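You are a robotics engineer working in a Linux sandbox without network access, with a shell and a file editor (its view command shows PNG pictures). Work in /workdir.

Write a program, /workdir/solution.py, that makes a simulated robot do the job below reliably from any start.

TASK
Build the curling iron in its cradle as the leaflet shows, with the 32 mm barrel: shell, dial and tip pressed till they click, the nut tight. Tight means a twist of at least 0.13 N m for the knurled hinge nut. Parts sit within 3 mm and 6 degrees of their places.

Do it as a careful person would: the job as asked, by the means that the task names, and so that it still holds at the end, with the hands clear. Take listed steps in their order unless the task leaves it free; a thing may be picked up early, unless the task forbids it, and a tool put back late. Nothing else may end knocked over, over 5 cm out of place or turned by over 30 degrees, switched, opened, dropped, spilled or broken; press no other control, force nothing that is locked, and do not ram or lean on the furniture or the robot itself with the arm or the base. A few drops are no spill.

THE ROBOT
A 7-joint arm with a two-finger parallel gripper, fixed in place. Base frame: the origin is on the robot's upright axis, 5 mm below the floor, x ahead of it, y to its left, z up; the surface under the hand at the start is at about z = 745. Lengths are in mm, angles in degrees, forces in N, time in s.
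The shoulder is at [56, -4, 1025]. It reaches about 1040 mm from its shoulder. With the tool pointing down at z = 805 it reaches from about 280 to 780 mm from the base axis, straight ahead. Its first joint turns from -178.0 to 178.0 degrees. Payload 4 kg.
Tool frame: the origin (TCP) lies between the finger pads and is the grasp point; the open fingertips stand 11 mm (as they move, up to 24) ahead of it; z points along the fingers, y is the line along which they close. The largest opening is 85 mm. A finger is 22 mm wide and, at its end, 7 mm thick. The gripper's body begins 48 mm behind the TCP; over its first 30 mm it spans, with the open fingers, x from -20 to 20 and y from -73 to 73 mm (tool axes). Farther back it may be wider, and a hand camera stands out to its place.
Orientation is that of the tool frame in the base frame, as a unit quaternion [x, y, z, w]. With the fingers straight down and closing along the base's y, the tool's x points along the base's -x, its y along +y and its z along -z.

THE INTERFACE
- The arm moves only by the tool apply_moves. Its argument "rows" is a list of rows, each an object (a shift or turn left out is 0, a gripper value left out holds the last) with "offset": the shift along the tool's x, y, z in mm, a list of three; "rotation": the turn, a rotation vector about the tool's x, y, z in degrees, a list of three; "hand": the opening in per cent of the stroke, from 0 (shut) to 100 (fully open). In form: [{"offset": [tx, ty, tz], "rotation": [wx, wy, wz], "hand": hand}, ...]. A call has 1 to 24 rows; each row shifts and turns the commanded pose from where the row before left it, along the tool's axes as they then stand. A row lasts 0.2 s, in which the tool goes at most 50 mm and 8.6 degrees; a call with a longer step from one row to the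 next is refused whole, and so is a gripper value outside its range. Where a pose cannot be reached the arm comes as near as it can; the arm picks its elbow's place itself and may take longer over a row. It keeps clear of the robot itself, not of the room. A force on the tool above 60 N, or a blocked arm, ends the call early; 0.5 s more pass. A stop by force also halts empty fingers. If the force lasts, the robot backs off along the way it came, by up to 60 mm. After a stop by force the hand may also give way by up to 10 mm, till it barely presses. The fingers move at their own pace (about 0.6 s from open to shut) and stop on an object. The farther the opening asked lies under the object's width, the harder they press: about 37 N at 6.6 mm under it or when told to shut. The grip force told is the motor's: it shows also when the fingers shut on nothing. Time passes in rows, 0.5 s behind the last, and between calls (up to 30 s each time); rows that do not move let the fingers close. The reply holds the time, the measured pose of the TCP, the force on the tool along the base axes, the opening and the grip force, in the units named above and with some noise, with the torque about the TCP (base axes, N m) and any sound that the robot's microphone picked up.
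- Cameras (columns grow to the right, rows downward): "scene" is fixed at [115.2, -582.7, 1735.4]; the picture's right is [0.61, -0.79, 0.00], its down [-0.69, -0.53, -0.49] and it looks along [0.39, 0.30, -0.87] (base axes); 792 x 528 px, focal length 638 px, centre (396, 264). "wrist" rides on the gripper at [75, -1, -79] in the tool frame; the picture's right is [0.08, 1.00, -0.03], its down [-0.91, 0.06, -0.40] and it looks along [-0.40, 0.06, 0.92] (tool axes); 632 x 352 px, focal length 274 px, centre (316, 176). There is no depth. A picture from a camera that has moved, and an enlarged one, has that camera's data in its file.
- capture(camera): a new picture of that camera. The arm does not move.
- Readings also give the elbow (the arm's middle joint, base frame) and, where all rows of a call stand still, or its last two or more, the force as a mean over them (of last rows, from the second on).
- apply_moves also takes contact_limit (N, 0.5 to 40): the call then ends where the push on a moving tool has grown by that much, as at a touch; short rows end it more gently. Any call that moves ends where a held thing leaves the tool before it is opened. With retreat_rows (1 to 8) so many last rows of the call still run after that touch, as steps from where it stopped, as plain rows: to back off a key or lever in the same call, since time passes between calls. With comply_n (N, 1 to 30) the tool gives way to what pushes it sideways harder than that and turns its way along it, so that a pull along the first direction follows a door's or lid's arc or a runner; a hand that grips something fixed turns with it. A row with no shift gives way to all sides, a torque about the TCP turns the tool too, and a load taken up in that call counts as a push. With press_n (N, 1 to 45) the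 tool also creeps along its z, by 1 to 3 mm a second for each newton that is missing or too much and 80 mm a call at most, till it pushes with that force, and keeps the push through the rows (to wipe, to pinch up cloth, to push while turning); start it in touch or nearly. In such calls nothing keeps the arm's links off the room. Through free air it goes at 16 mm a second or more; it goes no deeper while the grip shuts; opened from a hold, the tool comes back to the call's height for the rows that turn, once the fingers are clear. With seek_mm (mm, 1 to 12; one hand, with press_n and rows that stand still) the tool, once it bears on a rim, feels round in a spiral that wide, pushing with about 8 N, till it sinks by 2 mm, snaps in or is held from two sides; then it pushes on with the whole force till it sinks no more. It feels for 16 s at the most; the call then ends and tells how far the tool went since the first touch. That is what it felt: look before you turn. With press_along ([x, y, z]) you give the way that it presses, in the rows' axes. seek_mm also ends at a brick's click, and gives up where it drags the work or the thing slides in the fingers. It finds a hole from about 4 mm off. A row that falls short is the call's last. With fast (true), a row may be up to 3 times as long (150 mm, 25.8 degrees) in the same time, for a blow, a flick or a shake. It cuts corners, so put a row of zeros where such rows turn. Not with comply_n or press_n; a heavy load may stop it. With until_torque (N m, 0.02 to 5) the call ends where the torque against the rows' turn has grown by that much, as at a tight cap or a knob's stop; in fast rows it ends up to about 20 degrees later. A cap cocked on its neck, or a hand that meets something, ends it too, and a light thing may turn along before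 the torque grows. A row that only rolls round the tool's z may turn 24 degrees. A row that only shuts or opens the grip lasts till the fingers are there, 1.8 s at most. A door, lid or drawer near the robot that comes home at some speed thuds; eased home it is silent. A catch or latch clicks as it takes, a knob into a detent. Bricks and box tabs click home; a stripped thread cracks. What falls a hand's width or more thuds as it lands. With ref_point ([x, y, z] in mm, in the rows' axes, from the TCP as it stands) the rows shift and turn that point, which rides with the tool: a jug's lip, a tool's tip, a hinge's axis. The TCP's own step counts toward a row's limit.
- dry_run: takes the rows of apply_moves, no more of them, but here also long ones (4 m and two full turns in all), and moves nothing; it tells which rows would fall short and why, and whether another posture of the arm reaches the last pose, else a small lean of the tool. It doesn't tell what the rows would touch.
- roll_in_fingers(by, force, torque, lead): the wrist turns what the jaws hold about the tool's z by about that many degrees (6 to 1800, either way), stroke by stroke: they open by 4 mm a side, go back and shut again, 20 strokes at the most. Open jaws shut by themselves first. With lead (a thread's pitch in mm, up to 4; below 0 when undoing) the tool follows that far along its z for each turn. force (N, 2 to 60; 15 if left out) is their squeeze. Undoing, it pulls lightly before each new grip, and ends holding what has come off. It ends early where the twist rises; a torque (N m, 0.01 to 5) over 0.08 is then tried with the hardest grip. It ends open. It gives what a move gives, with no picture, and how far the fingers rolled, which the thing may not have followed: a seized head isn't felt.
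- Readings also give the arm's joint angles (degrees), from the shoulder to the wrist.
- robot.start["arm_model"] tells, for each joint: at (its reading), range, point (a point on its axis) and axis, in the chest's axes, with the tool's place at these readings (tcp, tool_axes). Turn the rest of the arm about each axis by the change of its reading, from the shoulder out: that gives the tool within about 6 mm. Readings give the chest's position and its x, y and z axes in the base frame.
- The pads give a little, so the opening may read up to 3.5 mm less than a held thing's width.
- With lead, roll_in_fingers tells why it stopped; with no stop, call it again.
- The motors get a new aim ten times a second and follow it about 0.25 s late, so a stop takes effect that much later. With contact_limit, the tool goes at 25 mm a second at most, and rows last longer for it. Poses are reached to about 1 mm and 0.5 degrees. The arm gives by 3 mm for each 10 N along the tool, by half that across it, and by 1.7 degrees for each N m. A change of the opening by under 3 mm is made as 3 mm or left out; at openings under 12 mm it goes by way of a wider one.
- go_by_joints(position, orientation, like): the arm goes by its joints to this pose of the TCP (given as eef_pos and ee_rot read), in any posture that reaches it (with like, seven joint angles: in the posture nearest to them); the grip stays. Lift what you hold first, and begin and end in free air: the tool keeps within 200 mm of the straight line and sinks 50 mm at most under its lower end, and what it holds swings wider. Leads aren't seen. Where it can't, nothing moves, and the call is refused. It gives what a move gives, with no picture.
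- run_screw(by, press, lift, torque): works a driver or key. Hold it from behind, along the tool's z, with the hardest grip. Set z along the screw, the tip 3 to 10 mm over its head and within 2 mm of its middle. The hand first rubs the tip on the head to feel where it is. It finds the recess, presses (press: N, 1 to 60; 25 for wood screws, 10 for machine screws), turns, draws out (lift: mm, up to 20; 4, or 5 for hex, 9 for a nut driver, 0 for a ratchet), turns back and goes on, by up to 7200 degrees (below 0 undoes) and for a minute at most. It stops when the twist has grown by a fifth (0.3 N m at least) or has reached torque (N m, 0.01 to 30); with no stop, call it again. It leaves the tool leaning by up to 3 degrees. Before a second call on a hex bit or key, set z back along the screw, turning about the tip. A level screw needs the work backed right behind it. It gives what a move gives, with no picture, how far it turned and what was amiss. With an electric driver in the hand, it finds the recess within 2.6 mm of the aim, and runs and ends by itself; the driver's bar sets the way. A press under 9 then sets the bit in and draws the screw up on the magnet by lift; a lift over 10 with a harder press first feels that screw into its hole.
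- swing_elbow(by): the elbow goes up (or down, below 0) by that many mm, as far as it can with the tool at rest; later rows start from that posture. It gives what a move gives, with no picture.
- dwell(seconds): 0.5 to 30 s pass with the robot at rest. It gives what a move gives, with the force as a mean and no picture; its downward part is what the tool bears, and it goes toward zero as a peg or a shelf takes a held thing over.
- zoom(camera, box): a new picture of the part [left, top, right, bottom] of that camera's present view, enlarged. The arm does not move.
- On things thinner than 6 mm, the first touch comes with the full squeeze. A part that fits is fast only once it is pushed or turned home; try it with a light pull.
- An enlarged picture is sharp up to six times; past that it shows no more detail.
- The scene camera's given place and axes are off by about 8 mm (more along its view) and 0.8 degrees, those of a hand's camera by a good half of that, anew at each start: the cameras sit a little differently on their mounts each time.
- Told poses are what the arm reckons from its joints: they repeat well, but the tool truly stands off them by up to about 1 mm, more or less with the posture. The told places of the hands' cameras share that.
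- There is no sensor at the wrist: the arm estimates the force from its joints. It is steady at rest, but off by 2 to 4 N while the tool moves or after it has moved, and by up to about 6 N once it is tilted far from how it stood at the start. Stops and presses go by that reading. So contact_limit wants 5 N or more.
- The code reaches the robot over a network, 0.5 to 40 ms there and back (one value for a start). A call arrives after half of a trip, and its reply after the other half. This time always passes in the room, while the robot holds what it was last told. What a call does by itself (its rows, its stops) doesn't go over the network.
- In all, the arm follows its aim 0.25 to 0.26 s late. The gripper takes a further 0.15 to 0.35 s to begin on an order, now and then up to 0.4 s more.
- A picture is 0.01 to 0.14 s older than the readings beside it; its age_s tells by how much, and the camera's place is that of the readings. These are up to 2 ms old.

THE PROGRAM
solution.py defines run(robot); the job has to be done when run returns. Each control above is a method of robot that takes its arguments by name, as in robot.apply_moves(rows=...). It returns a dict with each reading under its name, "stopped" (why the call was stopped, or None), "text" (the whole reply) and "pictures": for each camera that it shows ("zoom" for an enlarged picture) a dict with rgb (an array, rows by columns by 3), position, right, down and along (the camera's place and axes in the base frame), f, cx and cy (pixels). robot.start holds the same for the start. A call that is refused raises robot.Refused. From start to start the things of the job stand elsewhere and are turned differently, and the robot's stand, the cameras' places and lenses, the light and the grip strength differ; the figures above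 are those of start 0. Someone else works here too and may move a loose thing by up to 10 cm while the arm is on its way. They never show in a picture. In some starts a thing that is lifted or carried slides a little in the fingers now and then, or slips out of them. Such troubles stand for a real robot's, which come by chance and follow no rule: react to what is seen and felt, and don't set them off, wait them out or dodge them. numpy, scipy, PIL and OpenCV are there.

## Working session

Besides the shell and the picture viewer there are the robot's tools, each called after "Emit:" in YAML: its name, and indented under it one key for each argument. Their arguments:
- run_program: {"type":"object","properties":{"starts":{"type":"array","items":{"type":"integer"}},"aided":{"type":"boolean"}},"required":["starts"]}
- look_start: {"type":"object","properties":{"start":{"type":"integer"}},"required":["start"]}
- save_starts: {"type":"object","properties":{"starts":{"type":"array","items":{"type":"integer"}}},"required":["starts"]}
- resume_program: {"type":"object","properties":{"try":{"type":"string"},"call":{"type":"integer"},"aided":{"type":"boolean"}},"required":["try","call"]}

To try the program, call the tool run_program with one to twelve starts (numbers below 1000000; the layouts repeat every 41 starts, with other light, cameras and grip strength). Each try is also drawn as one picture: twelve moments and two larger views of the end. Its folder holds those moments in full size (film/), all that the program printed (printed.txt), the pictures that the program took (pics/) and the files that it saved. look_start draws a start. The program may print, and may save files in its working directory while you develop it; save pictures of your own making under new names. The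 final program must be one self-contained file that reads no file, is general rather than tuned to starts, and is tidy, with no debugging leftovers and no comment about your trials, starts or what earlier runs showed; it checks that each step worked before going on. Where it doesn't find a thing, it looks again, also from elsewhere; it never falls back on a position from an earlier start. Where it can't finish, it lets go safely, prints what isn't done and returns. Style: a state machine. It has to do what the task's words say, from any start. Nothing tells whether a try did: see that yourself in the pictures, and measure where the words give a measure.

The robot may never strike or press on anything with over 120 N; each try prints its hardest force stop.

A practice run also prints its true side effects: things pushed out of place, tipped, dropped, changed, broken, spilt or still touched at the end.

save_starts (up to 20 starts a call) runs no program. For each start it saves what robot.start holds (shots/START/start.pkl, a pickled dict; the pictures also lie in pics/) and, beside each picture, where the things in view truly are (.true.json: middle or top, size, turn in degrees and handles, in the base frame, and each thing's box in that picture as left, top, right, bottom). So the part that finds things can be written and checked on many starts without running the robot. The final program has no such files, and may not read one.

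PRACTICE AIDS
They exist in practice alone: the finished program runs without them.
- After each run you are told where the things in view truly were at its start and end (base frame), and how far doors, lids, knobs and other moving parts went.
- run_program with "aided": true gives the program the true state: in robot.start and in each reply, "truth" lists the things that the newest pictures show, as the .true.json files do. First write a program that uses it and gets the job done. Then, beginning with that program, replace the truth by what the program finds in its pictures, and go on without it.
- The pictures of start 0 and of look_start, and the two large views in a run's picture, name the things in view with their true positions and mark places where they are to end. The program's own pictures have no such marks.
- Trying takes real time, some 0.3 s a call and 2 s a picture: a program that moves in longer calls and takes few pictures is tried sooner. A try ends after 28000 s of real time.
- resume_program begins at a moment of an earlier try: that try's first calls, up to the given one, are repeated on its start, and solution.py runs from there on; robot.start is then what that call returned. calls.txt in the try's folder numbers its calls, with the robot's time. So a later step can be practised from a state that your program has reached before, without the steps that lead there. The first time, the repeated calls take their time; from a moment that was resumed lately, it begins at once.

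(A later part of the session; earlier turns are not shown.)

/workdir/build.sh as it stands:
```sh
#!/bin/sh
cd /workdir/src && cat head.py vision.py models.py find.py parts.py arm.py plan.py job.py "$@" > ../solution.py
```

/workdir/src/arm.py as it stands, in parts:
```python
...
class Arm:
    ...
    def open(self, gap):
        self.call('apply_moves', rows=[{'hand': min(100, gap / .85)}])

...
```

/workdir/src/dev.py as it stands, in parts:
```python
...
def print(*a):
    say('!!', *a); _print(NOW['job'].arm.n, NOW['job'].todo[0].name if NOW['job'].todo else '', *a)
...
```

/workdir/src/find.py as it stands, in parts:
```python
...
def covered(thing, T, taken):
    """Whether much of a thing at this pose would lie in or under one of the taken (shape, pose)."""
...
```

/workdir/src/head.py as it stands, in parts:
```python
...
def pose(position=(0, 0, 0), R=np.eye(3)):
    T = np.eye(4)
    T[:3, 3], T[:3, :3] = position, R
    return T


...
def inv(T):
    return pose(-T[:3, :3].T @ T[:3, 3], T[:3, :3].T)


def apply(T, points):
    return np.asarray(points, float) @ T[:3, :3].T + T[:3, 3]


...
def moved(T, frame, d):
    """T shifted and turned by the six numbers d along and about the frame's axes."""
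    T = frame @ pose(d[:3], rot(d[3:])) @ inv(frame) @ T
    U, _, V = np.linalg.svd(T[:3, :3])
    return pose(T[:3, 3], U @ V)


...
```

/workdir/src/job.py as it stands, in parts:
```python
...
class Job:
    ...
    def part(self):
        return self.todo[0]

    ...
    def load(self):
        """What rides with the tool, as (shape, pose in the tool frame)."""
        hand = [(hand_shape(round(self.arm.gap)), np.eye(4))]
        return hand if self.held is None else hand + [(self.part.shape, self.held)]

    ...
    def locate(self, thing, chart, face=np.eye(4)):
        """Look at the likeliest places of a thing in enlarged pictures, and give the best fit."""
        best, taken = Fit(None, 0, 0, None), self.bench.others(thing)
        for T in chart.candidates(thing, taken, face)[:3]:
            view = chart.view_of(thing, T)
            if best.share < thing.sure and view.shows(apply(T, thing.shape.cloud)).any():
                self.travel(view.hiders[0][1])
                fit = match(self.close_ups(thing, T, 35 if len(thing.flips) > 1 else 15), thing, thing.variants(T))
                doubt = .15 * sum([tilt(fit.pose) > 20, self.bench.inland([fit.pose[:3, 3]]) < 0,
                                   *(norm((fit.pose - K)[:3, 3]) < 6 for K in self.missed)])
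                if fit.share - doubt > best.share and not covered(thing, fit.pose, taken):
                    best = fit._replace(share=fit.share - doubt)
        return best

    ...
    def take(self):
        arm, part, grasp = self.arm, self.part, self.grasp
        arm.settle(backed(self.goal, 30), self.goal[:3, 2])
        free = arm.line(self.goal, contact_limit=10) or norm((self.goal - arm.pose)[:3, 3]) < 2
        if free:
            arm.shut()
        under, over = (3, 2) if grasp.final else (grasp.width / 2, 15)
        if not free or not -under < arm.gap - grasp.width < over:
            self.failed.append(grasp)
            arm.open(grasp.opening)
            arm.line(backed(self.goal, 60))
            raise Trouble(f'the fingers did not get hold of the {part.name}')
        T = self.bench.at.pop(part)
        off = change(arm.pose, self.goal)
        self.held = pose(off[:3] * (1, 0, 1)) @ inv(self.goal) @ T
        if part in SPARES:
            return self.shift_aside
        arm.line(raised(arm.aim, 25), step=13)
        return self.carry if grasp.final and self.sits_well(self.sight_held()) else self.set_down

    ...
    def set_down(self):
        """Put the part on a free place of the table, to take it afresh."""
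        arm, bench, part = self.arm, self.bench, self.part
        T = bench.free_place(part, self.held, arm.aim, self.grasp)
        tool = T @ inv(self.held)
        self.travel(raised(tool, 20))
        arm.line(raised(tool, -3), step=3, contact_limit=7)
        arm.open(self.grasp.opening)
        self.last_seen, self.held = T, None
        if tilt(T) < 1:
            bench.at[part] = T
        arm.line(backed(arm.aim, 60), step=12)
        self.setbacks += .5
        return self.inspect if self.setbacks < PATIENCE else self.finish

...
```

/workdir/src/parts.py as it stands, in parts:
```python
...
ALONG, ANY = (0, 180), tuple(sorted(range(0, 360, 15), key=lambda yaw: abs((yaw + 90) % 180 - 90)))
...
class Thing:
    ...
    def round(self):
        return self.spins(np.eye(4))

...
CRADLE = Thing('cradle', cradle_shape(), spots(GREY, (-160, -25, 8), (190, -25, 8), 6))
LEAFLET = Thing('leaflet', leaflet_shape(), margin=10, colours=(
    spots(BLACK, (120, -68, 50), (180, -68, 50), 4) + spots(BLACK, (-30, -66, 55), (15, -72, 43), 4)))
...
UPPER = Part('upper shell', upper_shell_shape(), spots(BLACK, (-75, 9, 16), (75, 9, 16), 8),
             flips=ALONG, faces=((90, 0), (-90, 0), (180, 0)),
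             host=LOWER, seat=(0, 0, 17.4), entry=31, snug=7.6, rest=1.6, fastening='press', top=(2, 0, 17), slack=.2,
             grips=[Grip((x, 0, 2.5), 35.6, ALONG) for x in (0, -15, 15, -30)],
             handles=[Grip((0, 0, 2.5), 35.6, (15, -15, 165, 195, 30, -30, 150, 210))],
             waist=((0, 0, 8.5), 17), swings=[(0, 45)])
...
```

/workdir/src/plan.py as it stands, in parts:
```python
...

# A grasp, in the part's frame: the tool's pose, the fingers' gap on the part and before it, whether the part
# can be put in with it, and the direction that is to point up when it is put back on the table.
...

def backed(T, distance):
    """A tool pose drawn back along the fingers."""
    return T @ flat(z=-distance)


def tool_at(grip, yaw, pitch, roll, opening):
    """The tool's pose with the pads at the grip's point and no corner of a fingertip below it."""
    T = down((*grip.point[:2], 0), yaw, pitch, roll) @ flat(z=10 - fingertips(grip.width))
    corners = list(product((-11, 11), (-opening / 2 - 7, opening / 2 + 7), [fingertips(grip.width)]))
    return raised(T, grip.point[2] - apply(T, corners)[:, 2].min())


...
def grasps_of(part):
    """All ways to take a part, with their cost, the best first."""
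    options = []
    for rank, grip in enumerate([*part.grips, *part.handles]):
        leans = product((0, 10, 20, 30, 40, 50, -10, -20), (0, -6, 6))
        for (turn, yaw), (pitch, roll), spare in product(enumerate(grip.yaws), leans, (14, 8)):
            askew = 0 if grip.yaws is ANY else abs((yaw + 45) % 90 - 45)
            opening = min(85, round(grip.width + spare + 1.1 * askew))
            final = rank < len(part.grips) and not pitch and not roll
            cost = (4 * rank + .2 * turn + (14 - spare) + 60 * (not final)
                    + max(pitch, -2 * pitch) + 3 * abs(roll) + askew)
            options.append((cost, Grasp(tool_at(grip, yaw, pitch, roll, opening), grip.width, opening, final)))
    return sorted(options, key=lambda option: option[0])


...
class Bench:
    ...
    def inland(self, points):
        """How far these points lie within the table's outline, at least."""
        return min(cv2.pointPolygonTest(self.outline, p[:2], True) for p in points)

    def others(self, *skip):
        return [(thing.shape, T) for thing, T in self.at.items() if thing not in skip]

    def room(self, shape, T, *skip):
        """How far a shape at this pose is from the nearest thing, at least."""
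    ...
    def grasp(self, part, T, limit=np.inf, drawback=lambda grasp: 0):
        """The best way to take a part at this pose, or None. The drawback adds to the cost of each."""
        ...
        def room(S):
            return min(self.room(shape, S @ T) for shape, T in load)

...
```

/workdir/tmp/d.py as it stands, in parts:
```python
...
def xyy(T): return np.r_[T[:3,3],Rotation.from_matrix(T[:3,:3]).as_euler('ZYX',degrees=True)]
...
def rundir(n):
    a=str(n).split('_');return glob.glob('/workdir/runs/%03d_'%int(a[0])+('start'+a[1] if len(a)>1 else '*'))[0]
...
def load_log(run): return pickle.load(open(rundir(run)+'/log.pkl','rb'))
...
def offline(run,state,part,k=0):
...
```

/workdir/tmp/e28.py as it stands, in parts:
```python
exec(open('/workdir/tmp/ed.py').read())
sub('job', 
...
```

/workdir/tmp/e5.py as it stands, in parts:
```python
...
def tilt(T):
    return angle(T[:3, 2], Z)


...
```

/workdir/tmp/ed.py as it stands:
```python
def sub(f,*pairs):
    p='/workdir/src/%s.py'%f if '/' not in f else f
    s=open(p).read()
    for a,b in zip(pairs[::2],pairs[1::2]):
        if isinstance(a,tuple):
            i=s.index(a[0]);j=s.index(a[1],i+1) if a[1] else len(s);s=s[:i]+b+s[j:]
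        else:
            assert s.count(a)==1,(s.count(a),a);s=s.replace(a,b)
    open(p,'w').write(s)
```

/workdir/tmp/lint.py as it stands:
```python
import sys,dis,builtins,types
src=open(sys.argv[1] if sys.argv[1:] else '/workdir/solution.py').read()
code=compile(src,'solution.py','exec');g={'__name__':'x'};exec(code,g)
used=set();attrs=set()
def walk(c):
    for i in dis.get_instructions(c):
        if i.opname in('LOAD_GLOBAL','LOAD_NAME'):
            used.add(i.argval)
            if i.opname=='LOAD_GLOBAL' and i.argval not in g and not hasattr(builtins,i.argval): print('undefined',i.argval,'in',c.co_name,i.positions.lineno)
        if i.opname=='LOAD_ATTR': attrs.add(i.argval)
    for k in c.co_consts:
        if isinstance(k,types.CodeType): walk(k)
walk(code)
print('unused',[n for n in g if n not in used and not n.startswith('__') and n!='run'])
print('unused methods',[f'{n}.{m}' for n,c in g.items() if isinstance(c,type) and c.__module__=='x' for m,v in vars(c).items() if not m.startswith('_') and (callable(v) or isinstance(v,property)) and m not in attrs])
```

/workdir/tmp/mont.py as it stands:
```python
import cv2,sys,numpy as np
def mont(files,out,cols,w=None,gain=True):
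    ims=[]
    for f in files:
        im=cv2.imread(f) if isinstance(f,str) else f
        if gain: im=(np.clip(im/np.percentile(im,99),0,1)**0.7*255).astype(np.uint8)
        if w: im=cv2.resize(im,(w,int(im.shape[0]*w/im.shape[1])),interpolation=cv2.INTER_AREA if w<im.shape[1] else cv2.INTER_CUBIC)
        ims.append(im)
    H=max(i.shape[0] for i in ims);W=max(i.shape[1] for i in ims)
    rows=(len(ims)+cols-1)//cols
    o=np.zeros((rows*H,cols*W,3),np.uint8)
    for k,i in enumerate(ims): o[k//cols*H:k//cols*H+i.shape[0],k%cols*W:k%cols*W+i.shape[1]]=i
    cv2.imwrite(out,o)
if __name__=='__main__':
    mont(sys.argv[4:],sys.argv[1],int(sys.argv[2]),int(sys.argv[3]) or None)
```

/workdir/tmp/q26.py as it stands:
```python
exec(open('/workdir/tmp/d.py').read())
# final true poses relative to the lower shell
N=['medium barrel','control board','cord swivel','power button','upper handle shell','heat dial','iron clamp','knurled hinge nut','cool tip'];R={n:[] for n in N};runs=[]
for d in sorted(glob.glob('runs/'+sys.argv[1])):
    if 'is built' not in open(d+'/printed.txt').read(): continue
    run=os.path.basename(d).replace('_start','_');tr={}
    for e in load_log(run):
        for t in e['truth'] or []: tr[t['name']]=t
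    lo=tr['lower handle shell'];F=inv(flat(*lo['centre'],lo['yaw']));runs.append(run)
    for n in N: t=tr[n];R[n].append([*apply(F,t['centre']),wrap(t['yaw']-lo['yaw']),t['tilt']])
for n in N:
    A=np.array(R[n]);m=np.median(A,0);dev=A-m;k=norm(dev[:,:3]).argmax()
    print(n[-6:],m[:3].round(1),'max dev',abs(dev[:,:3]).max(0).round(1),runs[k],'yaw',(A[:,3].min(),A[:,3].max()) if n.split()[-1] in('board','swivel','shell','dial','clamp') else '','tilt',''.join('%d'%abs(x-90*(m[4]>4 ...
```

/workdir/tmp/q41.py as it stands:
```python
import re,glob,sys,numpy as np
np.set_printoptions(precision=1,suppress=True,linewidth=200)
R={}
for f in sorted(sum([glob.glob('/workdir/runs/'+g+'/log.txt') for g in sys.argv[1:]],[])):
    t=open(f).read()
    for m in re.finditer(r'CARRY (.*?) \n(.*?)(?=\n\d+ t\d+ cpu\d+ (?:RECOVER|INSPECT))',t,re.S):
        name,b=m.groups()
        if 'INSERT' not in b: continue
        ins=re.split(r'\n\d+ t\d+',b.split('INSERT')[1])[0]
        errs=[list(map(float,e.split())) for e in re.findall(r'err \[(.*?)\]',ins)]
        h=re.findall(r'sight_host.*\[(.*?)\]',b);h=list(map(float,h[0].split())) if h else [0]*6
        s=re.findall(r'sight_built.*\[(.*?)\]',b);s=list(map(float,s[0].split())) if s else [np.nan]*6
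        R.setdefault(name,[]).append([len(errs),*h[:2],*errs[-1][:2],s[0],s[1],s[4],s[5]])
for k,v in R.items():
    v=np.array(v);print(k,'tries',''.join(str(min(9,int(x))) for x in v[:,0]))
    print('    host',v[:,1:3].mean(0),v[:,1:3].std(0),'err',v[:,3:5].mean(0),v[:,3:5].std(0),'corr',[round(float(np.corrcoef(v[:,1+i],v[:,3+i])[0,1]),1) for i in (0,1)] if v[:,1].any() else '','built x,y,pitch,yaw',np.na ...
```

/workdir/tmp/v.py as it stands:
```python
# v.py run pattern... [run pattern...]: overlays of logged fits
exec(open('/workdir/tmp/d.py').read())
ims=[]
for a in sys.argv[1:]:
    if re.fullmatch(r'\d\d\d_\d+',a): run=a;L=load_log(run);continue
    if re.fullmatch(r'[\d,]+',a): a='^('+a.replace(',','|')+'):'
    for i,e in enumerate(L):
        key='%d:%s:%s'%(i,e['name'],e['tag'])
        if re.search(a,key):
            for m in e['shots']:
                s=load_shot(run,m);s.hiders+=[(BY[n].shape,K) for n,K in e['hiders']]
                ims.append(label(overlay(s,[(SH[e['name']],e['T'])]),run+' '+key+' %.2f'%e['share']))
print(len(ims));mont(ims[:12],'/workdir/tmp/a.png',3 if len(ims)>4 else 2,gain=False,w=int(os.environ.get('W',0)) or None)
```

```bash
cd /workdir && cat > tmp/q56.py <<'EOF'
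exec(open('/workdir/tmp/d.py').read())
run,name=sys.argv[1:3]
for i,e in enumerate(load_log(run)):
    if name in e['name'] and e['tag'] in('sight','locate'):
        t=[t for t in e['truth'] or [] if name in t['name']]
        print(i,e['tag'],xyy(e['T']).round(),'%.2f'%e['share'],[(x['centre'],x['yaw'],x['tilt']) for x in t])
EOF
python3 tmp/q56.py 064_288 upper | awk 'NR<7 || NR>26'; python3 tmp/q56.py 063_249 upper; sed -n '/^def turning_grasps/,/^class Bench/p' src/plan.py | tail -28
```

```text
7 locate [ 725. -413.  740. -129.   -0.   -0.] 1.00 [([725.0, -413.0, 749.0], -129.0, 0)]
76 sight [ 725. -413.  740. -129.   -0.   -0.] 0.98 [([725.0, -413.0, 749.0], -129.0, 0)]
77 sight [ 725. -413.  740. -129.   -0.   -0.] 0.98 [([725.0, -413.0, 749.0], -129.0, 0)]
84 sight [ 583. -410.  740. -135.    0.    0.] 0.14 [([581.0, -406.0, 749.0], -155.0, 0)]
85 locate [ 580. -407.  740. -155.   -0.    0.] 0.85 [([581.0, -406.0, 749.0], -155.0, 0)]
86 locate [ 602. -396.  740.   26.    0.   -0.] 0.67 [([581.0, -406.0, 749.0], -155.0, 0)]
107 locate [ 492. -202.  748.   87.   -0.    0.] 0.45 [([581.0, -406.0, 749.0], -155.0, 0)]
108 locate [ 494. -164.  748.  -93.   -0.    0.] 0.40 [([581.0, -406.0, 749.0], -155.0, 0)]
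109 locate [ 581. -406.  740. -154.   -0.   -0.] 0.99 [([581.0, -406.0, 749.0], -155.0, 0)]
110 sight [ 580. -406.  740. -154.   -0.   -0.] 0.98 [([581.0, -406.0, 749.0], -155.0, 0)]
111 sight [ 587. -405.  740. -153.   -0.   -0.] 0.00 [([584.0, -486.0, 749.0], -154.0, 0)]
112 locate [ 584. -486.  740. -154.    0.   -0.] 0.99 [([584.0, -486.0, 749.0], -154.0, 0)]
113 sight [ 584. -486.  740. -154.    0.   -0.] 0.99 [([584.0, -486.0, 749.0], -154.0, 0)]
114 sight [ 584. -485.  740. -154.    0.   -0.] 0.99 [([584.0, -486.0, 749.0], -154.0, 0)]
121 sight [ 552. -443.  740. -153.   -0.   -0.] 0.98 [([552.0, -443.0, 749.0], -153.0, 0)]
122 sight [ 552. -443.  740. -153.   -0.   -0.] 0.99 [([552.0, -443.0, 749.0], -153.0, 0)]
9 locate [ 463. -563.  732. -149.   -0.    0.] 0.99 [([463.0, -563.0, 741.0], -149.0, 0)]
77 sight [ 462. -562.  732. -149.   -0.   -0.] 0.99 [([463.0, -563.0, 741.0], -149.0, 0)]
78 sight [ 455. -560.  732. -148.   -0.   -0.] 0.00 [([494.0, -649.0, 741.0], -147.0, 0)]
79 locate [ 494. -649.  732. -147.   -0.   -0.] 1.00 [([494.0, -649.0, 741.0], -147.0, 0)]
80 sight [ 494. -648.  732. -147.   -0.   -0.] 1.00 [([494.0, -649.0, 741.0], -147.0, 0)]
81 sight [ 494. -648.  732. -147.   -0.   -0.] 0.99 [([494.0, -649.0, 741.0], -147.0, 0)]
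88 sight [ 367. -585.  732. -180.    0.   -0.] 0.29 [([367.0, -584.0, 741.0], -171.0, 0)]
89 locate [ 367. -583.  732. -171.   -0.    0.] 0.97 [([367.0, -584.0, 741.0], -171.0, 0)]
90 sight [ 367. -583.  732. -171.    0.   -0.] 0.99 [([367.0, -584.0, 741.0], -171.0, 0)]
91 sight [ 367. -583.  732. -171.   -0.   -0.] 0.99 [([367.0, -584.0, 741.0], -171.0, 0)]
        axes = [rot(yaw * up) @ across(up)[0] for yaw in range(0, 360, 30)]
    swings, spares = [(*swing, 0, 0) for swing in part.swings], (8,) if part.waist else (14, 6)
    swings += product([0], [0], [0], (0, 25, -25)) if part.waist else product((0, 25, -25), [0], (0, 90), (0, 7, -7))
    for (rank, (lean, turn, yaw, aside)), axis, side, spare in product(enumerate(swings), axes, (1, -1), spares):
        axis = rot(yaw * up) @ axis
        back, lands = rot(lean * axis) @ up, rot(turn * axis) @ up
        closing = side * (np.cross(axis, back) if part.waist else axis)
        R = np.c_[np.cross(back, closing), closing, -back]
        middle, width = part.waist or ((hull.min(0) + hull.max(0)) / 2, np.ptp(hull @ closing))
        middle, opening = middle + aside * R[:, 0], round(width + spare)
        corners = np.array(list(product((-11, 11), (-opening / 2 - 7, opening / 2 + 7), [0]))) @ R.T + middle
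        ways = np.array([up, lands])
        room = (corners @ ways.T).min(0) - (hull @ ways.T).min(0) - (2, .5)
        if part.waist or not turn:
            shift = back * min(room / (ways @ back))
        else:
            shift = np.linalg.pinv(ways) @ room
        grasp = Grasp(backed(pose(middle - shift, R), fingertips(width)), width, opening, lands=lands)
        options.append((2 * rank + 100 * (not turn), grasp))
    return sorted(options, key=lambda option: option[0])


def between(a, A, b, B):
    """How far two shapes at their poses are apart, at least."""
    return min(a.distance(apply(inv(A) @ B, b.cloud)).min(), b.distance(apply(inv(B) @ A, a.cloud)).min())


class Bench:
```

```bash
cd /workdir && cat > tmp/q57.py <<'EOF'
exec(open('/workdir/tmp/d.py').read())
j=offline('064_288','look_for_part','upper');L=load_log('064_288');b=j.bench
for i in range(85,109):
    e=L[i]
    if e['share']>.7: print(i,xyy(inv(b.at[CRADLE])@e['T']).round(),xyy(inv(b.at[LEAFLET])@e['T'])[:3].round(),'%.2f'%e['share'],covered(UPPER,e['T'],b.others(UPPER)),round(b.inland([e['T'][:3,3]])),round(b.room(UPPER.shape,e['T'])))
EOF
python3 tmp/q57.py; python3 tmp/v.py 064_288 85,94,97,100
```

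```text
85 [317.  51.  -0. -62.  -0.   0.] [ 323. -176.   -0.] 0.85 False 324 37
94 [317.  51.  -0. -62.  -0.   0.] [ 323. -176.   -0.] 0.82 False 324 37
97 [115.  18.  26.  -0.  -0. -90.] [ 119. -197.   26.] 0.86 False 290 -7
100 [  98.   18.   26. -180.    0.   90.] [ 102. -196.   26.] 0.87 True 290 -7
101 [ 69.  18.  26.   0.  -0. -90.] [  73. -194.   26.] 0.85 False 289 -7
102 [  45.   36.   26. -180.    0.  -90.] [  51. -175.   26.] 0.79 False 307 -6
103 [ 89.  36.  26. 180.   0. -90.] [  94. -177.   26.] 0.86 True 307 -6
104 [  60.   18.   26. -180.    0.   90.] [  64. -193.   26.] 0.84 False 289 -7
105 [  39.   18.   26. -180.    0.   90.] [  44. -192.   26.] 0.77 False 289 -7
106 [-101.   19.   25.    0.   -0.  180.] [ -96. -183.   25.] 0.76 False 288 -8
8
```

View /workdir/tmp/a.png

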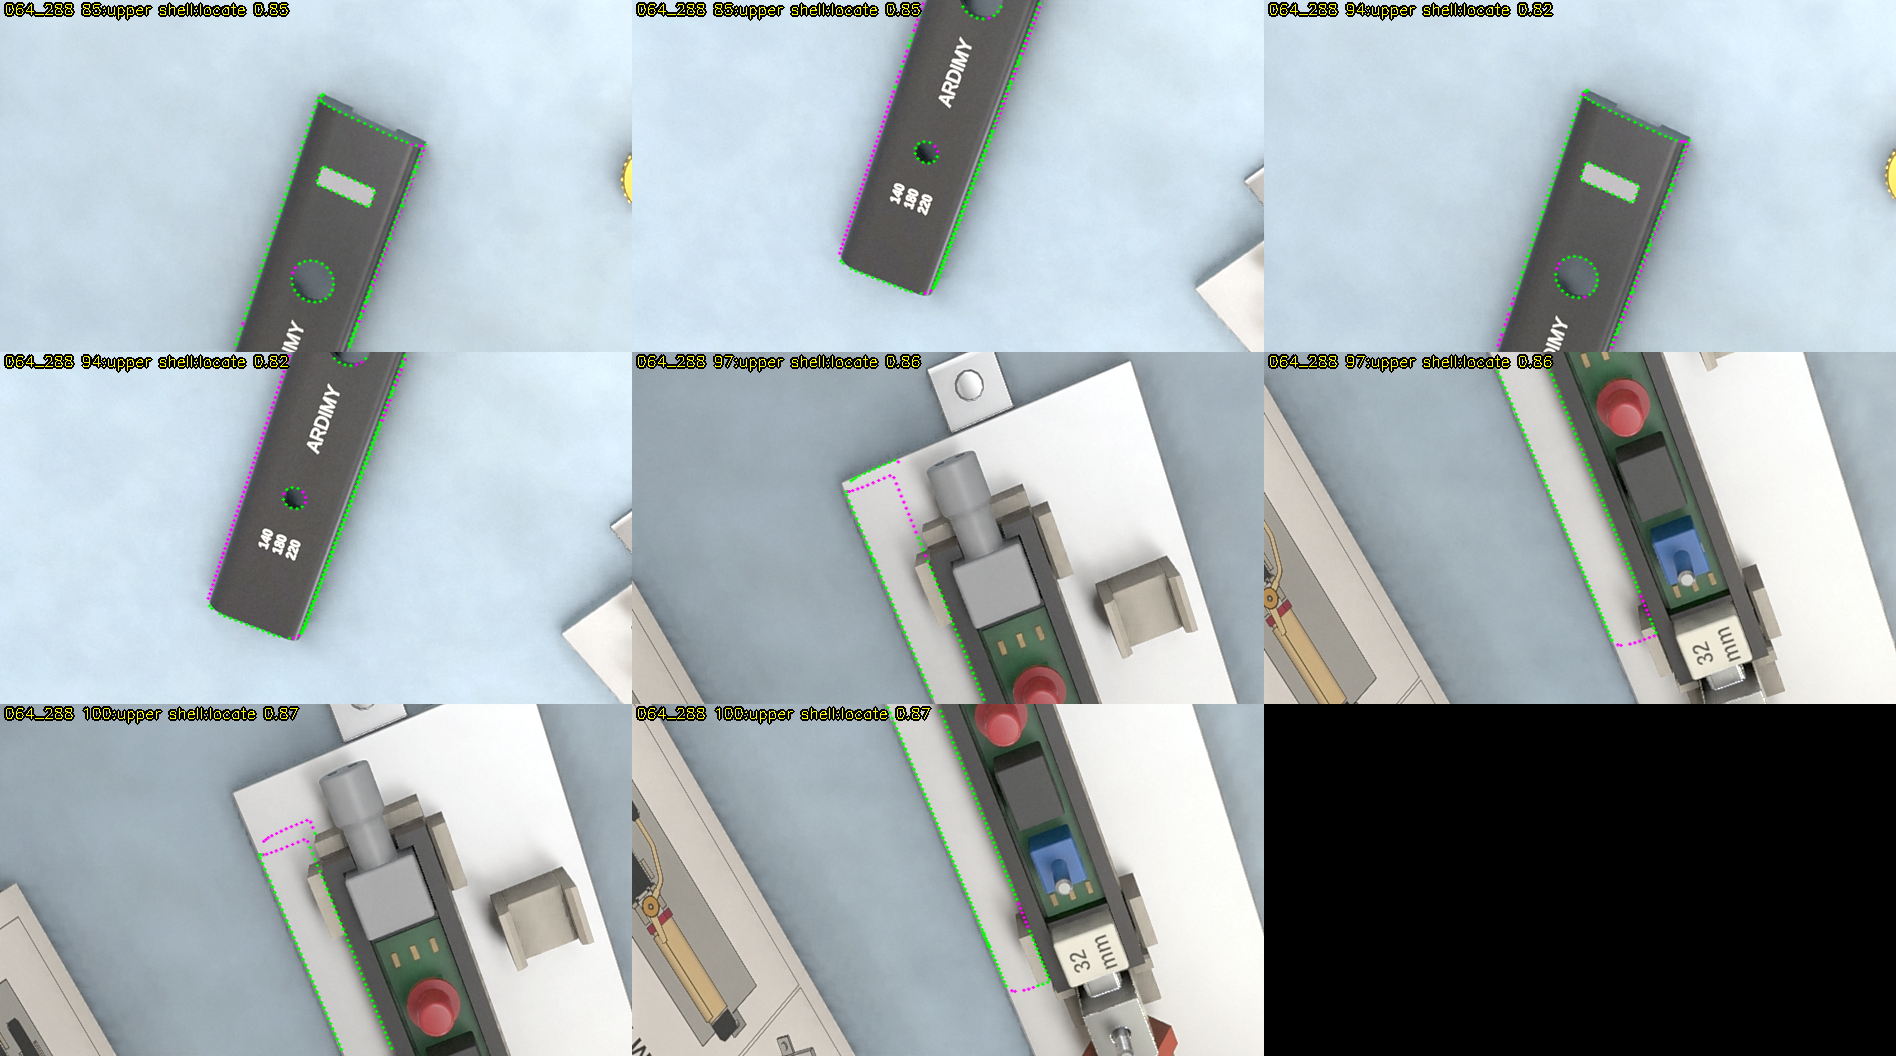

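```bash
cd /workdir && cat > tmp/e29.py <<'EOF'
exec(open('/workdir/tmp/ed.py').read())
sub('job', '''self.bench.inland([fit.pose[:3, 3]]) < 0,
''', '''self.bench.inland([fit.pose[:3, 3]]) < 0,
                                   self.bench.room(thing.shape, fit.pose, thing, LEAFLET) < -4,
''',
'''        T = self.bench.at.pop(part)
        off =''', '''        T = moved(self.bench.at.pop(part), pose(apply(self.goal, 12 * Z)), (0, 0, 0, 0, 0, grasp.askew))
        off =''')
sub('plan', ('# A grasp, in the part', '\n\ndef backed'), '''# A grasp, in the part's frame: the tool's pose, the fingers' gap on the part and before it, whether the part can be
# put in with it, by how much the closing fingers turn it, and what is to point up when it is put back on the table.
Grasp = namedtuple('Grasp', 'tool width opening final askew lands', defaults=(False, 0, Z))
''',
('            askew = 0 if', '    return sorted(options'), '''            askew = 0 if grip.yaws is ANY else (yaw + 45) % 90 - 45
            opening = min(85, round(grip.width + spare + 1.1 * abs(askew)))
            final = rank < len(part.grips) and not pitch and not roll
            cost = (4 * rank + .2 * turn + (14 - spare) + 60 * (not final)
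                    + max(pitch, -2 * pitch) + 3 * abs(roll) + abs(askew))
            options.append((cost, Grasp(tool_at(grip, yaw, pitch, roll, opening), grip.width, opening, final, askew)))
''')
EOF
python3 tmp/e29.py; cat > tmp/q58.py <<'EOF'
exec(open('/workdir/tmp/d.py').read())
for run,true in (('064_288',-20),('063_249',9)):
    S=[s for s in pickle.load(open(rundir(run)+'/snaps.pkl','rb')) if s['state']=='take' and 'upper' in s['todo'][0]][0]
    g=[g for c,g in grasps_of(UPPER) if np.allclose(g.tool,S['grasp'][0])][0];print(g.askew,true)
EOF
python3 tmp/q58.py
```

```text
-30 -20
30 9
```

```bash
cd /workdir && cat > tmp/e30.py <<'EOF'
exec(open('/workdir/tmp/ed.py').read())
sub('job', '(0, 0, 0, 0, 0, grasp.askew))', '(0, 0, 0, 0, 0, grasp.askew / 2))',
'        if tilt(T) < 1:\n', '        if tilt(T) < 1 and not self.grasp.askew:\n')
sub('plan', 'by how much the closing fingers turn it, and what is to point up when it is put back on the table.', 'how far the closing fingers may turn it, and what is to point up when it is put back on the table.')
EOF
python3 tmp/e30.py; ./build.sh dev.py && python3 tmp/lint.py; grep -h -A12 "SCREW" runs/06[234]*/log.txt | grep roll_ | sed 's/.*gap [0-9.]* //' | cut -c1-110 | sed 's/[0-9.]\+/N/g' | sort | uniq -c; ls runs/064_start290; cat runs/064_start290/printed.txt | tail -5 | cut -c1-400
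```

```text
unused ['os']
unused methods ['Job.twist', 'Job.press', 'Job.lay', 'Job.screw']
    111  fingers rolled: N | strokes: N
     60 the twist at the wrist rose to the torque asked for fingers rolled: N | strokes: N
calls.txt
film
film.png
log.pkl
log.txt
pics
printed.txt
snaps.pkl
solution.py
682  The curling iron is built.
cpu 62
```

Emit:
run_program:
  starts: [293,294,295,296,297,298,299,300,301,302,303,329]
  aided: true

```text
start 293: the program ran to its end; ended at 1215 s after 896 calls; force stops 0; side effects: none; picture: runs/065_start293/film.png
truly, at the start (base frame, mm): lower handle shell middle [533.0, -698.0, 764.0], turned 114.0 degrees; medium barrel middle [534.0, 119.0, 756.0], turned 85.0 degrees; control board middle [281.0, -638.0, 757.0], turned -119.0 degrees; cord swivel middle [368.0, -529.0, 748.0], turned 135.0 degrees; power button middle [462.0, -595.0, 749.0], turned -21.0 degrees; iron clamp middle [295.0, -104.0, 753.0], turned -83.0 degrees; upper handle shell middle [271.0, -378.0, 748.0], turned 70.0 degrees; heat dial middle [357.0, 84.0, 747.0], turned 56.0 degrees; knurled hinge nut middle [368.0, 286.0, 747.0], turned 33.0 degrees; cool tip middle [446.0, 271.0, 755.0], turned 167.0 degrees; leaflet middle [646.0, -366.0, 872.0], turned -118.0 degrees; thin barrel middle [439.0, 68.0, 754.0], turned 103.0 degrees
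truly, at the end (base frame, mm): lower handle shell middle [458.0, -296.0, 781.0], turned -105.0 degrees; medium barrel middle [494.0, -157.0, 774.0], turned 168.0 degrees; cord swivel middle [433.0, -392.0, 773.0], turned -105.0 degrees; iron clamp middle [459.0, -228.0, 783.0], turned -105.0 degrees; upper handle shell middle [454.0, -310.0, 782.0], turned -105.0 degrees; heat dial middle [462.0, -281.0, 798.0], turned -105.0 degrees; knurled hinge nut middle [480.0, -211.0, 802.0], turned 108.0 degrees; cool tip middle [518.0, -61.0, 774.0], turned 164.0 degrees; leaflet middle [646.0, -366.0, 872.0], turned -118.0 degrees
469 button approach: the button is no longer where it was
896  The curling iron is built.
cpu 74

start 294: the program ran to its end; ended at 1044 s after 746 calls; force stops 0; side effects: none; picture: runs/065_start294/film.png
truly, at the start (base frame, mm): lower handle shell middle [498.0, -455.0, 756.0], turned -116.0 degrees; medium barrel middle [534.0, -136.0, 748.0], turned 66.0 degrees; control board middle [49.0, -570.0, 750.0], turned -164.0 degrees; cord swivel middle [55.0, -672.0, 741.0], turned 9.0 degrees; power button middle [110.0, -628.0, 741.0], turned -98.0 degrees; iron clamp middle [219.0, -394.0, 745.0], turned 96.0 degrees; upper handle shell middle [303.0, -738.0, 740.0], turned -109.0 degrees; heat dial middle [334.0, -176.0, 739.0], turned -16.0 degrees; knurled hinge nut middle [349.0, -77.0, 739.0], turned -116.0 degrees; cool tip middle [434.0, 11.0, 747.0], turned -173.0 degrees; thick barrel middle [609.0, -231.0, 751.0], turned 43.0 degrees; thin barrel middle [508.0, -32.0, 747.0], turned 33.0 degrees
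truly, at the end (base frame, mm): lower handle shell middle [351.0, -476.0, 773.0], turned -125.0 degrees; medium barrel middle [433.0, -357.0, 766.0], turned -139.0 degrees; cord swivel middle [296.0, -556.0, 766.0], turned -124.0 degrees; power button middle [326.0, -512.0, 778.0], turned -43.0 degrees; iron clamp middle [375.0, -411.0, 775.0], turned -125.0 degrees; upper handle shell middle [343.0, -487.0, 775.0], turned -125.0 degrees; heat dial middle [360.0, -463.0, 790.0], turned -124.0 degrees; knurled hinge nut middle [401.0, -403.0, 795.0], turned -60.0 degrees; cool tip middle [490.0, -275.0, 766.0], turned -25.0 degrees
131 lower shell approach: the lower shell is no longer where it was
746  The curling iron is built.
cpu 67

start 295: the program ran to its end; ended at 1055 s after 735 calls; force stops 0; side effects: none; picture: runs/065_start295/film.png
truly, at the start (base frame, mm): lower handle shell middle [291.0, -833.0, 765.0], turned 175.0 degrees; medium barrel middle [652.0, -142.0, 757.0], turned 47.0 degrees; control board middle [148.0, -510.0, 758.0], turned -142.0 degrees; cord swivel middle [116.0, -711.0, 749.0], turned -92.0 degrees; power button middle [409.0, -134.0, 750.0], turned -87.0 degrees; iron clamp middle [300.0, -317.0, 754.0], turned 49.0 degrees; upper handle shell middle [387.0, -647.0, 749.0], turned -131.0 degrees; heat dial middle [469.0, -40.0, 747.0], turned 109.0 degrees; knurled hinge nut middle [94.0, -630.0, 747.0], turned 97.0 degrees; cool tip middle [717.0, 22.0, 756.0], turned 149.0 degrees
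truly, at the end (base frame, mm): lower handle shell middle [428.0, -465.0, 782.0], turned -128.0 degrees; medium barrel middle [517.0, -353.0, 775.0], turned -146.0 degrees; cord swivel middle [367.0, -544.0, 774.0], turned -127.0 degrees; power button middle [402.0, -500.0, 787.0], turned -36.0 degrees; iron clamp middle [456.0, -403.0, 784.0], turned -129.0 degrees; upper handle shell middle [419.0, -476.0, 783.0], turned -128.0 degrees; heat dial middle [438.0, -453.0, 799.0], turned -128.0 degrees; knurled hinge nut middle [482.0, -396.0, 803.0], turned 155.0 degrees; cool tip middle [578.0, -274.0, 774.0], turned -13.0 degrees
583 nut approach: the nut is no longer where it was
735  The curling iron is built.
cpu 67

start 296: the program ran to its end; ended at 1011 s after 718 calls; force stops 0; side effects: none; picture: runs/065_start296/film.png
truly, at the start (base frame, mm): lower handle shell middle [710.0, -463.0, 757.0], turned -71.0 degrees; medium barrel middle [631.0, 194.0, 749.0], turned 71.0 degrees; control board middle [321.0, -497.0, 750.0], turned -112.0 degrees; cord swivel middle [491.0, -128.0, 741.0], turned 42.0 degrees; power button middle [453.0, -303.0, 742.0], turned 65.0 degrees; iron clamp middle [399.0, -141.0, 746.0], turned -104.0 degrees; upper handle shell middle [469.0, -517.0, 741.0], turned 62.0 degrees; heat dial middle [688.0, 1.0, 739.0], turned 163.0 degrees; knurled hinge nut middle [314.0, -338.0, 739.0], turned 96.0 degrees; cool tip middle [526.0, 312.0, 748.0], turned -164.0 degrees
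truly, at the end (base frame, mm): lower handle shell middle [567.0, -233.0, 774.0], turned -105.0 degrees; medium barrel middle [604.0, -94.0, 767.0], turned 173.0 degrees; cord swivel middle [542.0, -329.0, 766.0], turned -105.0 degrees; iron clamp middle [568.0, -164.0, 776.0], turned -105.0 degrees; upper handle shell middle [564.0, -247.0, 775.0], turned -105.0 degrees; heat dial middle [572.0, -217.0, 791.0], turned -105.0 degrees; knurled hinge nut middle [589.0, -148.0, 795.0], turned 173.0 degrees; cool tip middle [629.0, 2.0, 766.0], turned -49.0 degrees
718  The curling iron is built.
cpu 71

start 297: the program ran to its end; ended at 1007 s after 722 calls; force stops 0; side effects: none; picture: runs/065_start297/film.png
truly, at the start (base frame, mm): lower handle shell middle [504.0, -723.0, 769.0], turned 10.0 degrees; medium barrel middle [722.0, -58.0, 761.0], turned 58.0 degrees; control board middle [296.0, -523.0, 762.0], turned 142.0 degrees; cord swivel middle [510.0, -168.0, 753.0], turned -135.0 degrees; power button middle [356.0, -607.0, 754.0], turned -118.0 degrees; iron clamp middle [359.0, -348.0, 758.0], turned -134.0 degrees; upper handle shell middle [305.0, -673.0, 753.0], turned 141.0 degrees; heat dial middle [499.0, -70.0, 751.0], turned 83.0 degrees; knurled hinge nut middle [433.0, -578.0, 751.0], turned 44.0 degrees; cool tip middle [650.0, 142.0, 760.0], turned 145.0 degrees
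truly, at the end (base frame, mm): lower handle shell middle [528.0, -410.0, 786.0], turned -125.0 degrees; medium barrel middle [611.0, -293.0, 779.0], turned -132.0 degrees; cord swivel middle [471.0, -492.0, 778.0], turned -125.0 degrees; power button middle [503.0, -447.0, 791.0], turned -64.0 degrees; iron clamp middle [553.0, -347.0, 788.0], turned -126.0 degrees; upper handle shell middle [520.0, -422.0, 787.0], turned -125.0 degrees; heat dial middle [537.0, -398.0, 803.0], turned -125.0 degrees; knurled hinge nut middle [579.0, -339.0, 807.0], turned 99.0 degrees
722  The curling iron is built.
cpu 65

start 298: the program ran to its end; ended at 1001 s after 729 calls; force stops 0; side effects: none; picture: runs/065_start298/film.png
truly, at the start (base frame, mm): lower handle shell middle [691.0, -428.0, 762.0], turned -137.0 degrees; medium barrel middle [492.0, 262.0, 754.0], turned 89.0 degrees; control board middle [355.0, -567.0, 755.0], turned -108.0 degrees; cord swivel middle [664.0, -241.0, 746.0], turned -23.0 degrees; power button middle [328.0, 130.0, 747.0], turned 104.0 degrees; iron clamp middle [380.0, -172.0, 751.0], turned 90.0 degrees; upper handle shell middle [498.0, -458.0, 746.0], turned -43.0 degrees; heat dial middle [353.0, 29.0, 744.0], turned -87.0 degrees; knurled hinge nut middle [424.0, -336.0, 744.0], turned -102.0 degrees; cool tip middle [315.0, 345.0, 753.0], turned -148.0 degrees; leaflet middle [801.0, -104.0, 870.0], turned -88.0 degrees
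truly, at the end (base frame, mm): lower handle shell middle [546.0, -135.0, 779.0], turned -87.0 degrees; medium barrel middle [537.0, 9.0, 772.0], turned -151.0 degrees; cord swivel middle [552.0, -234.0, 771.0], turned -86.0 degrees; power button middle [549.0, -178.0, 784.0], turned -164.0 degrees; iron clamp middle [525.0, -69.0, 781.0], turned -87.0 degrees; upper handle shell middle [546.0, -149.0, 780.0], turned -87.0 degrees; heat dial middle [545.0, -118.0, 796.0], turned -87.0 degrees; knurled hinge nut middle [540.0, -47.0, 800.0], turned -6.0 degrees; cool tip middle [530.0, 108.0, 772.0], turned -145.0 degrees; leaflet middle [801.0, -104.0, 870.0], turned -88.0 degrees
729  The curling iron is built.
cpu 63

start 299: the program ran to its end; ended at 1064 s after 744 calls; force stops 0; side effects: none; picture: runs/065_start299/film.png
truly, at the start (base frame, mm): lower handle shell middle [442.0, -508.0, 764.0], turned -139.0 degrees; medium barrel middle [627.0, -130.0, 756.0], turned 38.0 degrees; control board middle [129.0, -568.0, 757.0], turned 177.0 degrees; cord swivel middle [62.0, -692.0, 748.0], turned 76.0 degrees; power button middle [2.0, -529.0, 749.0], turned 6.0 degrees; iron clamp middle [205.0, -394.0, 753.0], turned -124.0 degrees; upper handle shell middle [159.0, -810.0, 748.0], turned 24.0 degrees; heat dial middle [238.0, -217.0, 746.0], turned -149.0 degrees; knurled hinge nut middle [335.0, -209.0, 746.0], turned -5.0 degrees; cool tip middle [587.0, 1.0, 755.0], turned 138.0 degrees
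truly, at the end (base frame, mm): lower handle shell middle [324.0, -458.0, 781.0], turned -139.0 degrees; medium barrel middle [433.0, -364.0, 774.0], turned 135.0 degrees; cord swivel middle [251.0, -523.0, 773.0], turned -139.0 degrees; iron clamp middle [363.0, -402.0, 783.0], turned -139.0 degrees; upper handle shell middle [314.0, -468.0, 782.0], turned -139.0 degrees; heat dial middle [336.0, -448.0, 798.0], turned -139.0 degrees; knurled hinge nut middle [391.0, -401.0, 802.0], turned 37.0 degrees; cool tip middle [507.0, -298.0, 773.0], turned 161.0 degrees
744  The curling iron is built.
cpu 67

start 300: the program ran to its end; ended at 1028 s after 722 calls; force stops 0; side effects: none; picture: runs/065_start300/film.png
truly, at the start (base frame, mm): lower handle shell middle [633.0, -328.0, 768.0], turned 108.0 degrees; medium barrel middle [481.0, 297.0, 760.0], turned 92.0 degrees; control board middle [493.0, -420.0, 761.0], turned -99.0 degrees; cord swivel middle [410.0, -252.0, 752.0], turned 65.0 degrees; power button middle [391.0, 455.0, 753.0], turned 41.0 degrees; iron clamp middle [366.0, -20.0, 757.0], turned -60.0 degrees; upper handle shell middle [497.0, -542.0, 752.0], turned 180.0 degrees; heat dial middle [347.0, 187.0, 750.0], turned -146.0 degrees; knurled hinge nut middle [773.0, -424.0, 750.0], turned -66.0 degrees; cool tip middle [336.0, 288.0, 759.0], turned -158.0 degrees; leaflet middle [723.0, 38.0, 876.0], turned -86.0 degrees; thin barrel middle [409.0, 273.0, 758.0], turned 95.0 degrees; thick barrel middle [552.0, 317.0, 763.0], turned 84.0 degrees
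truly, at the end (base frame, mm): lower handle shell middle [544.0, -103.0, 785.0], turned -86.0 degrees; medium barrel middle [533.0, 41.0, 778.0], turned -18.0 degrees; cord swivel middle [552.0, -202.0, 777.0], turned -86.0 degrees; power button middle [549.0, -147.0, 790.0], turned 135.0 degrees; iron clamp middle [522.0, -38.0, 787.0], turned -86.0 degrees; upper handle shell middle [545.0, -117.0, 786.0], turned -86.0 degrees; heat dial middle [544.0, -87.0, 802.0], turned -86.0 degrees; knurled hinge nut middle [538.0, -15.0, 806.0], turned 32.0 degrees; cool tip middle [526.0, 140.0, 778.0], turned -52.0 degrees; leaflet middle [723.0, 38.0, 876.0], turned -86.0 degrees
722  The curling iron is built.
cpu 61

start 301: the program ran to its end; ended at 1003 s after 690 calls; force stops 0; side effects: none; picture: runs/065_start301/film.png
truly, at the start (base frame, mm): lower handle shell middle [537.0, -378.0, 763.0], turned -85.0 degrees; medium barrel middle [494.0, 256.0, 755.0], turned 84.0 degrees; control board middle [286.0, -389.0, 756.0], turned -150.0 degrees; cord swivel middle [443.0, -406.0, 747.0], turned 39.0 degrees; power button middle [388.0, 424.0, 748.0], turned -167.0 degrees; iron clamp middle [385.0, -132.0, 752.0], turned 91.0 degrees; upper handle shell middle [301.0, -514.0, 747.0], turned -167.0 degrees; heat dial middle [355.0, -403.0, 745.0], turned 147.0 degrees; knurled hinge nut middle [413.0, 93.0, 745.0], turned 130.0 degrees; cool tip middle [398.0, 364.0, 754.0], turned 175.0 degrees; leaflet middle [785.0, -172.0, 871.0], turned -102.0 degrees
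truly, at the end (base frame, mm): lower handle shell middle [507.0, -147.0, 780.0], turned -97.0 degrees; medium barrel middle [524.0, -4.0, 773.0], turned -149.0 degrees; cord swivel middle [496.0, -245.0, 772.0], turned -97.0 degrees; iron clamp middle [498.0, -79.0, 782.0], turned -97.0 degrees; upper handle shell middle [506.0, -161.0, 781.0], turned -97.0 degrees; cool tip middle [535.0, 95.0, 772.0], turned 164.0 degrees; leaflet middle [785.0, -172.0, 871.0], turned -102.0 degrees
690  The curling iron is built.
cpu 61

start 302: the program ran to its end; ended at 1047 s after 760 calls; force stops 0; side effects: none; picture: runs/065_start302/film.png
truly, at the start (base frame, mm): lower handle shell middle [487.0, -670.0, 764.0], turned 99.0 degrees; medium barrel middle [701.0, 15.0, 756.0], turned 59.0 degrees; control board middle [317.0, -489.0, 758.0], turned -141.0 degrees; cord swivel middle [285.0, -371.0, 749.0], turned 149.0 degrees; power button middle [609.0, -74.0, 749.0], turned 27.0 degrees; iron clamp middle [412.0, -185.0, 753.0], turned 51.0 degrees; upper handle shell middle [372.0, -579.0, 748.0], turned -105.0 degrees; heat dial middle [165.0, -465.0, 747.0], turned 140.0 degrees; knurled hinge nut middle [654.0, -256.0, 747.0], turned 159.0 degrees; cool tip middle [619.0, 97.0, 755.0], turned 164.0 degrees; thin barrel middle [639.0, 37.0, 755.0], turned 55.0 degrees; thick barrel middle [722.0, -105.0, 759.0], turned 19.0 degrees
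truly, at the end (base frame, mm): lower handle shell middle [503.0, -362.0, 781.0], turned -125.0 degrees; medium barrel middle [585.0, -244.0, 774.0], turned 150.0 degrees; cord swivel middle [447.0, -444.0, 773.0], turned -124.0 degrees; power button middle [479.0, -398.0, 786.0], turned 98.0 degrees; iron clamp middle [527.0, -298.0, 783.0], turned -125.0 degrees; upper handle shell middle [495.0, -374.0, 783.0], turned -124.0 degrees; heat dial middle [513.0, -349.0, 798.0], turned -124.0 degrees; knurled hinge nut middle [553.0, -290.0, 803.0], turned -116.0 degrees
273 board approach: the board is no longer where it was
760  The curling iron is built.
cpu 67

start 303: the program ran to its end; ended at 999 s after 731 calls; force stops 0; side effects: none; picture: runs/065_start303/film.png
truly, at the start (base frame, mm): lower handle shell middle [609.0, -425.0, 771.0], turned 73.0 degrees; medium barrel middle [690.0, 47.0, 763.0], turned 58.0 degrees; control board middle [329.0, -458.0, 764.0], turned -147.0 degrees; cord swivel middle [301.0, -235.0, 755.0], turned -120.0 degrees; power button middle [474.0, 34.0, 756.0], turned -74.0 degrees; iron clamp middle [448.0, -209.0, 760.0], turned -125.0 degrees; upper handle shell middle [437.0, -710.0, 755.0], turned -39.0 degrees; heat dial middle [371.0, -174.0, 754.0], turned 40.0 degrees; knurled hinge nut middle [323.0, -370.0, 754.0], turned -93.0 degrees; cool tip middle [572.0, 182.0, 762.0], turned 152.0 degrees
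truly, at the end (base frame, mm): lower handle shell middle [505.0, -342.0, 788.0], turned -121.0 degrees; medium barrel middle [579.0, -218.0, 781.0], turned -117.0 degrees; cord swivel middle [454.0, -427.0, 780.0], turned -121.0 degrees; iron clamp middle [525.0, -277.0, 790.0], turned -121.0 degrees; upper handle shell middle [498.0, -354.0, 789.0], turned -121.0 degrees; heat dial middle [514.0, -329.0, 805.0], turned -121.0 degrees; knurled hinge nut middle [551.0, -267.0, 809.0], turned -32.0 degrees; cool tip middle [630.0, -132.0, 781.0], turned -40.0 degrees
731  The curling iron is built.
cpu 63

start 329: the program ran to its end; ended at 1039 s after 748 calls; force stops 0; side effects: none; picture: runs/065_start329/film.png
truly, at the start (base frame, mm): lower handle shell middle [555.0, -524.0, 765.0], turned 100.0 degrees; medium barrel middle [517.0, 282.0, 757.0], turned 91.0 degrees; control board middle [397.0, -456.0, 758.0], turned 124.0 degrees; cord swivel middle [324.0, -371.0, 749.0], turned -83.0 degrees; power button middle [399.0, 121.0, 750.0], turned -108.0 degrees; iron clamp middle [377.0, -111.0, 754.0], turned 107.0 degrees; upper handle shell middle [725.0, -413.0, 749.0], turned -129.0 degrees; heat dial middle [377.0, 191.0, 747.0], turned -119.0 degrees; knurled hinge nut middle [444.0, -369.0, 747.0], turned 62.0 degrees; cool tip middle [341.0, 275.0, 756.0], turned -139.0 degrees; leaflet middle [752.0, -81.0, 873.0], turned -90.0 degrees
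truly, at the end (base frame, mm): lower handle shell middle [542.0, -158.0, 782.0], turned -93.0 degrees; medium barrel middle [549.0, -15.0, 775.0], turned -179.0 degrees; cord swivel middle [538.0, -258.0, 774.0], turned -93.0 degrees; iron clamp middle [528.0, -91.0, 784.0], turned -93.0 degrees; upper handle shell middle [541.0, -172.0, 783.0], turned -93.0 degrees; heat dial middle [543.0, -142.0, 799.0], turned -93.0 degrees; knurled hinge nut middle [546.0, -71.0, 803.0], turned 151.0 degrees; cool tip middle [553.0, 85.0, 774.0], turned -35.0 degrees; leaflet middle [752.0, -81.0, 873.0], turned -90.0 degrees
452 upper shell approach: the upper shell is no longer where it was
748  The curling iron is built.
cpu 67
```

```bash
cd /workdir && grep -E '^[0-9]+ t' runs/065_start293/log.txt | cut -c1-48 | head -52 | paste - - | sed 's/cpu[0-9]* //g'; python3 tmp/q26.py '065*'; python3 tmp/q41.py '06[2345]*' | grep tries | cut -c1-200
```

```text
0 t0 FIND_CRADLE lower shell 	42 t47 CALIBRATE_CAMERA lower shell 
71 t96 TAKE_STOCK lower shell 	122 t184 APPROACH lower shell 
134 t199 TAKE lower shell polar [695. -54.	140 t206 SET_DOWN lower shell 
146 t219 INSPECT lower shell 	146 t219 APPROACH lower shell 
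159 t235 TAKE lower shell polar [626. -78.	170 t244 CARRY lower shell 
177 t252 INSERT lower shell 	180 t258 RELEASE lower shell 
184 t261 CHECK lower shell 	195 t270 INSPECT 32 mm barrel 
195 t270 APPROACH 32 mm barrel 	204 t283 TAKE 32 mm barrel polar [472.   7
213 t290 CARRY 32 mm barrel 	219 t295 INSERT 32 mm barrel 
222 t306 RELEASE 32 mm barrel 	226 t310 CHECK 32 mm barrel 
236 t318 INSPECT board 	236 t318 APPROACH board 
245 t329 TAKE board polar [677. -71. 774. 	256 t337 CARRY board 
262 t344 INSERT board 	268 t351 RELEASE board 
272 t355 CHECK board 	281 t364 INSPECT swivel 
281 t364 APPROACH swivel 	288 t373 TAKE swivel polar [627. -59. 773.
294 t379 CARRY swivel 	300 t385 INSERT swivel 
423 t492 RELEASE swivel 	427 t496 CHECK swivel 
461 t539 INSPECT button 	461 t539 APPROACH button 
469 t549 RECOVER button 	469 t549 APPROACH button 
469 t549 LOOK_FOR_PART button 	484 t568 APPROACH button 
491 t578 TAKE button polar [ 620.  -56.  7	499 t586 CARRY button 
507 t598 INSERT button 	512 t603 TWIST button 
522 t624 RELEASE button 	526 t629 CHECK button 
536 t639 INSPECT upper shell 	565 t672 APPROACH upper shell 
575 t683 TAKE upper shell polar [434. -61.	585 t691 CARRY upper shell 
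593 t702 INSERT upper shell 	596 t710 PRESS upper shell 
barrel [-143.9   -0.5   -7. ] max dev [0.8 1.7 0. ] 065_295 yaw  tilt 000000000000
 board [13.6  0.5  1. ] max dev [0.8 0.8 1. ] 065_294 yaw (np.float64(0.0), np.float64(0.0)) tilt 000000000000
swivel [99.2  0.8 -8. ] max dev [2.1 0.8 1. ] 065_294 yaw (np.float64(0.0), np.float64(1.0)) tilt 304213033421
button [43.9  1.   5. ] max dev [0.8 1.1 0. ] 065_303 yaw  tilt 010000000000
 shell [14.1  0.1  1. ] max dev [0.5 0.9 1. ] 065_294 yaw (np.float64(0.0), np.float64(1.0)) tilt 000000000000
t dial [-15.9   0.5  17. ] max dev [1.1 0.6 0. ] 065_298 yaw (np.float64(0.0), np.float64(1.0)) tilt 000000000000
 clamp [-66.2 -17.    2. ] max dev [0.8 1.3 0. ] 065_297 yaw (np.float64(-1.0), np.float64(0.0)) tilt 101101101101
ge nut [-87.9  -0.1  21. ] max dev [0.8 1.3 1. ] 065_294 yaw  tilt 000000000000
ol tip [-243.4   -1.2   -7. ] max dev [1.  3.2 1. ] 065_297 yaw  tilt 000000000000
lower shell tries 1111111111121211111121111111111111111122111211
32 mm barrel tries 2392225624322224223223222222233224222532222435
board tries 1411121111111111611141311212211121111119121111
swivel tries 1121111111111111111111112111212111911111111121
button tries 1111111111111111111111111111111111111111111111
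upper shell tries 2832234222222522222222229222622222222322322322
dial tries 1111111111111111111111111111111111111111111111
clamp tries 1111111111111111111111111111111111111111111111
nut tries 1111111112111111111111111111111111111111111111
tip tries 1111111111111111111121111111111111111111111111
```

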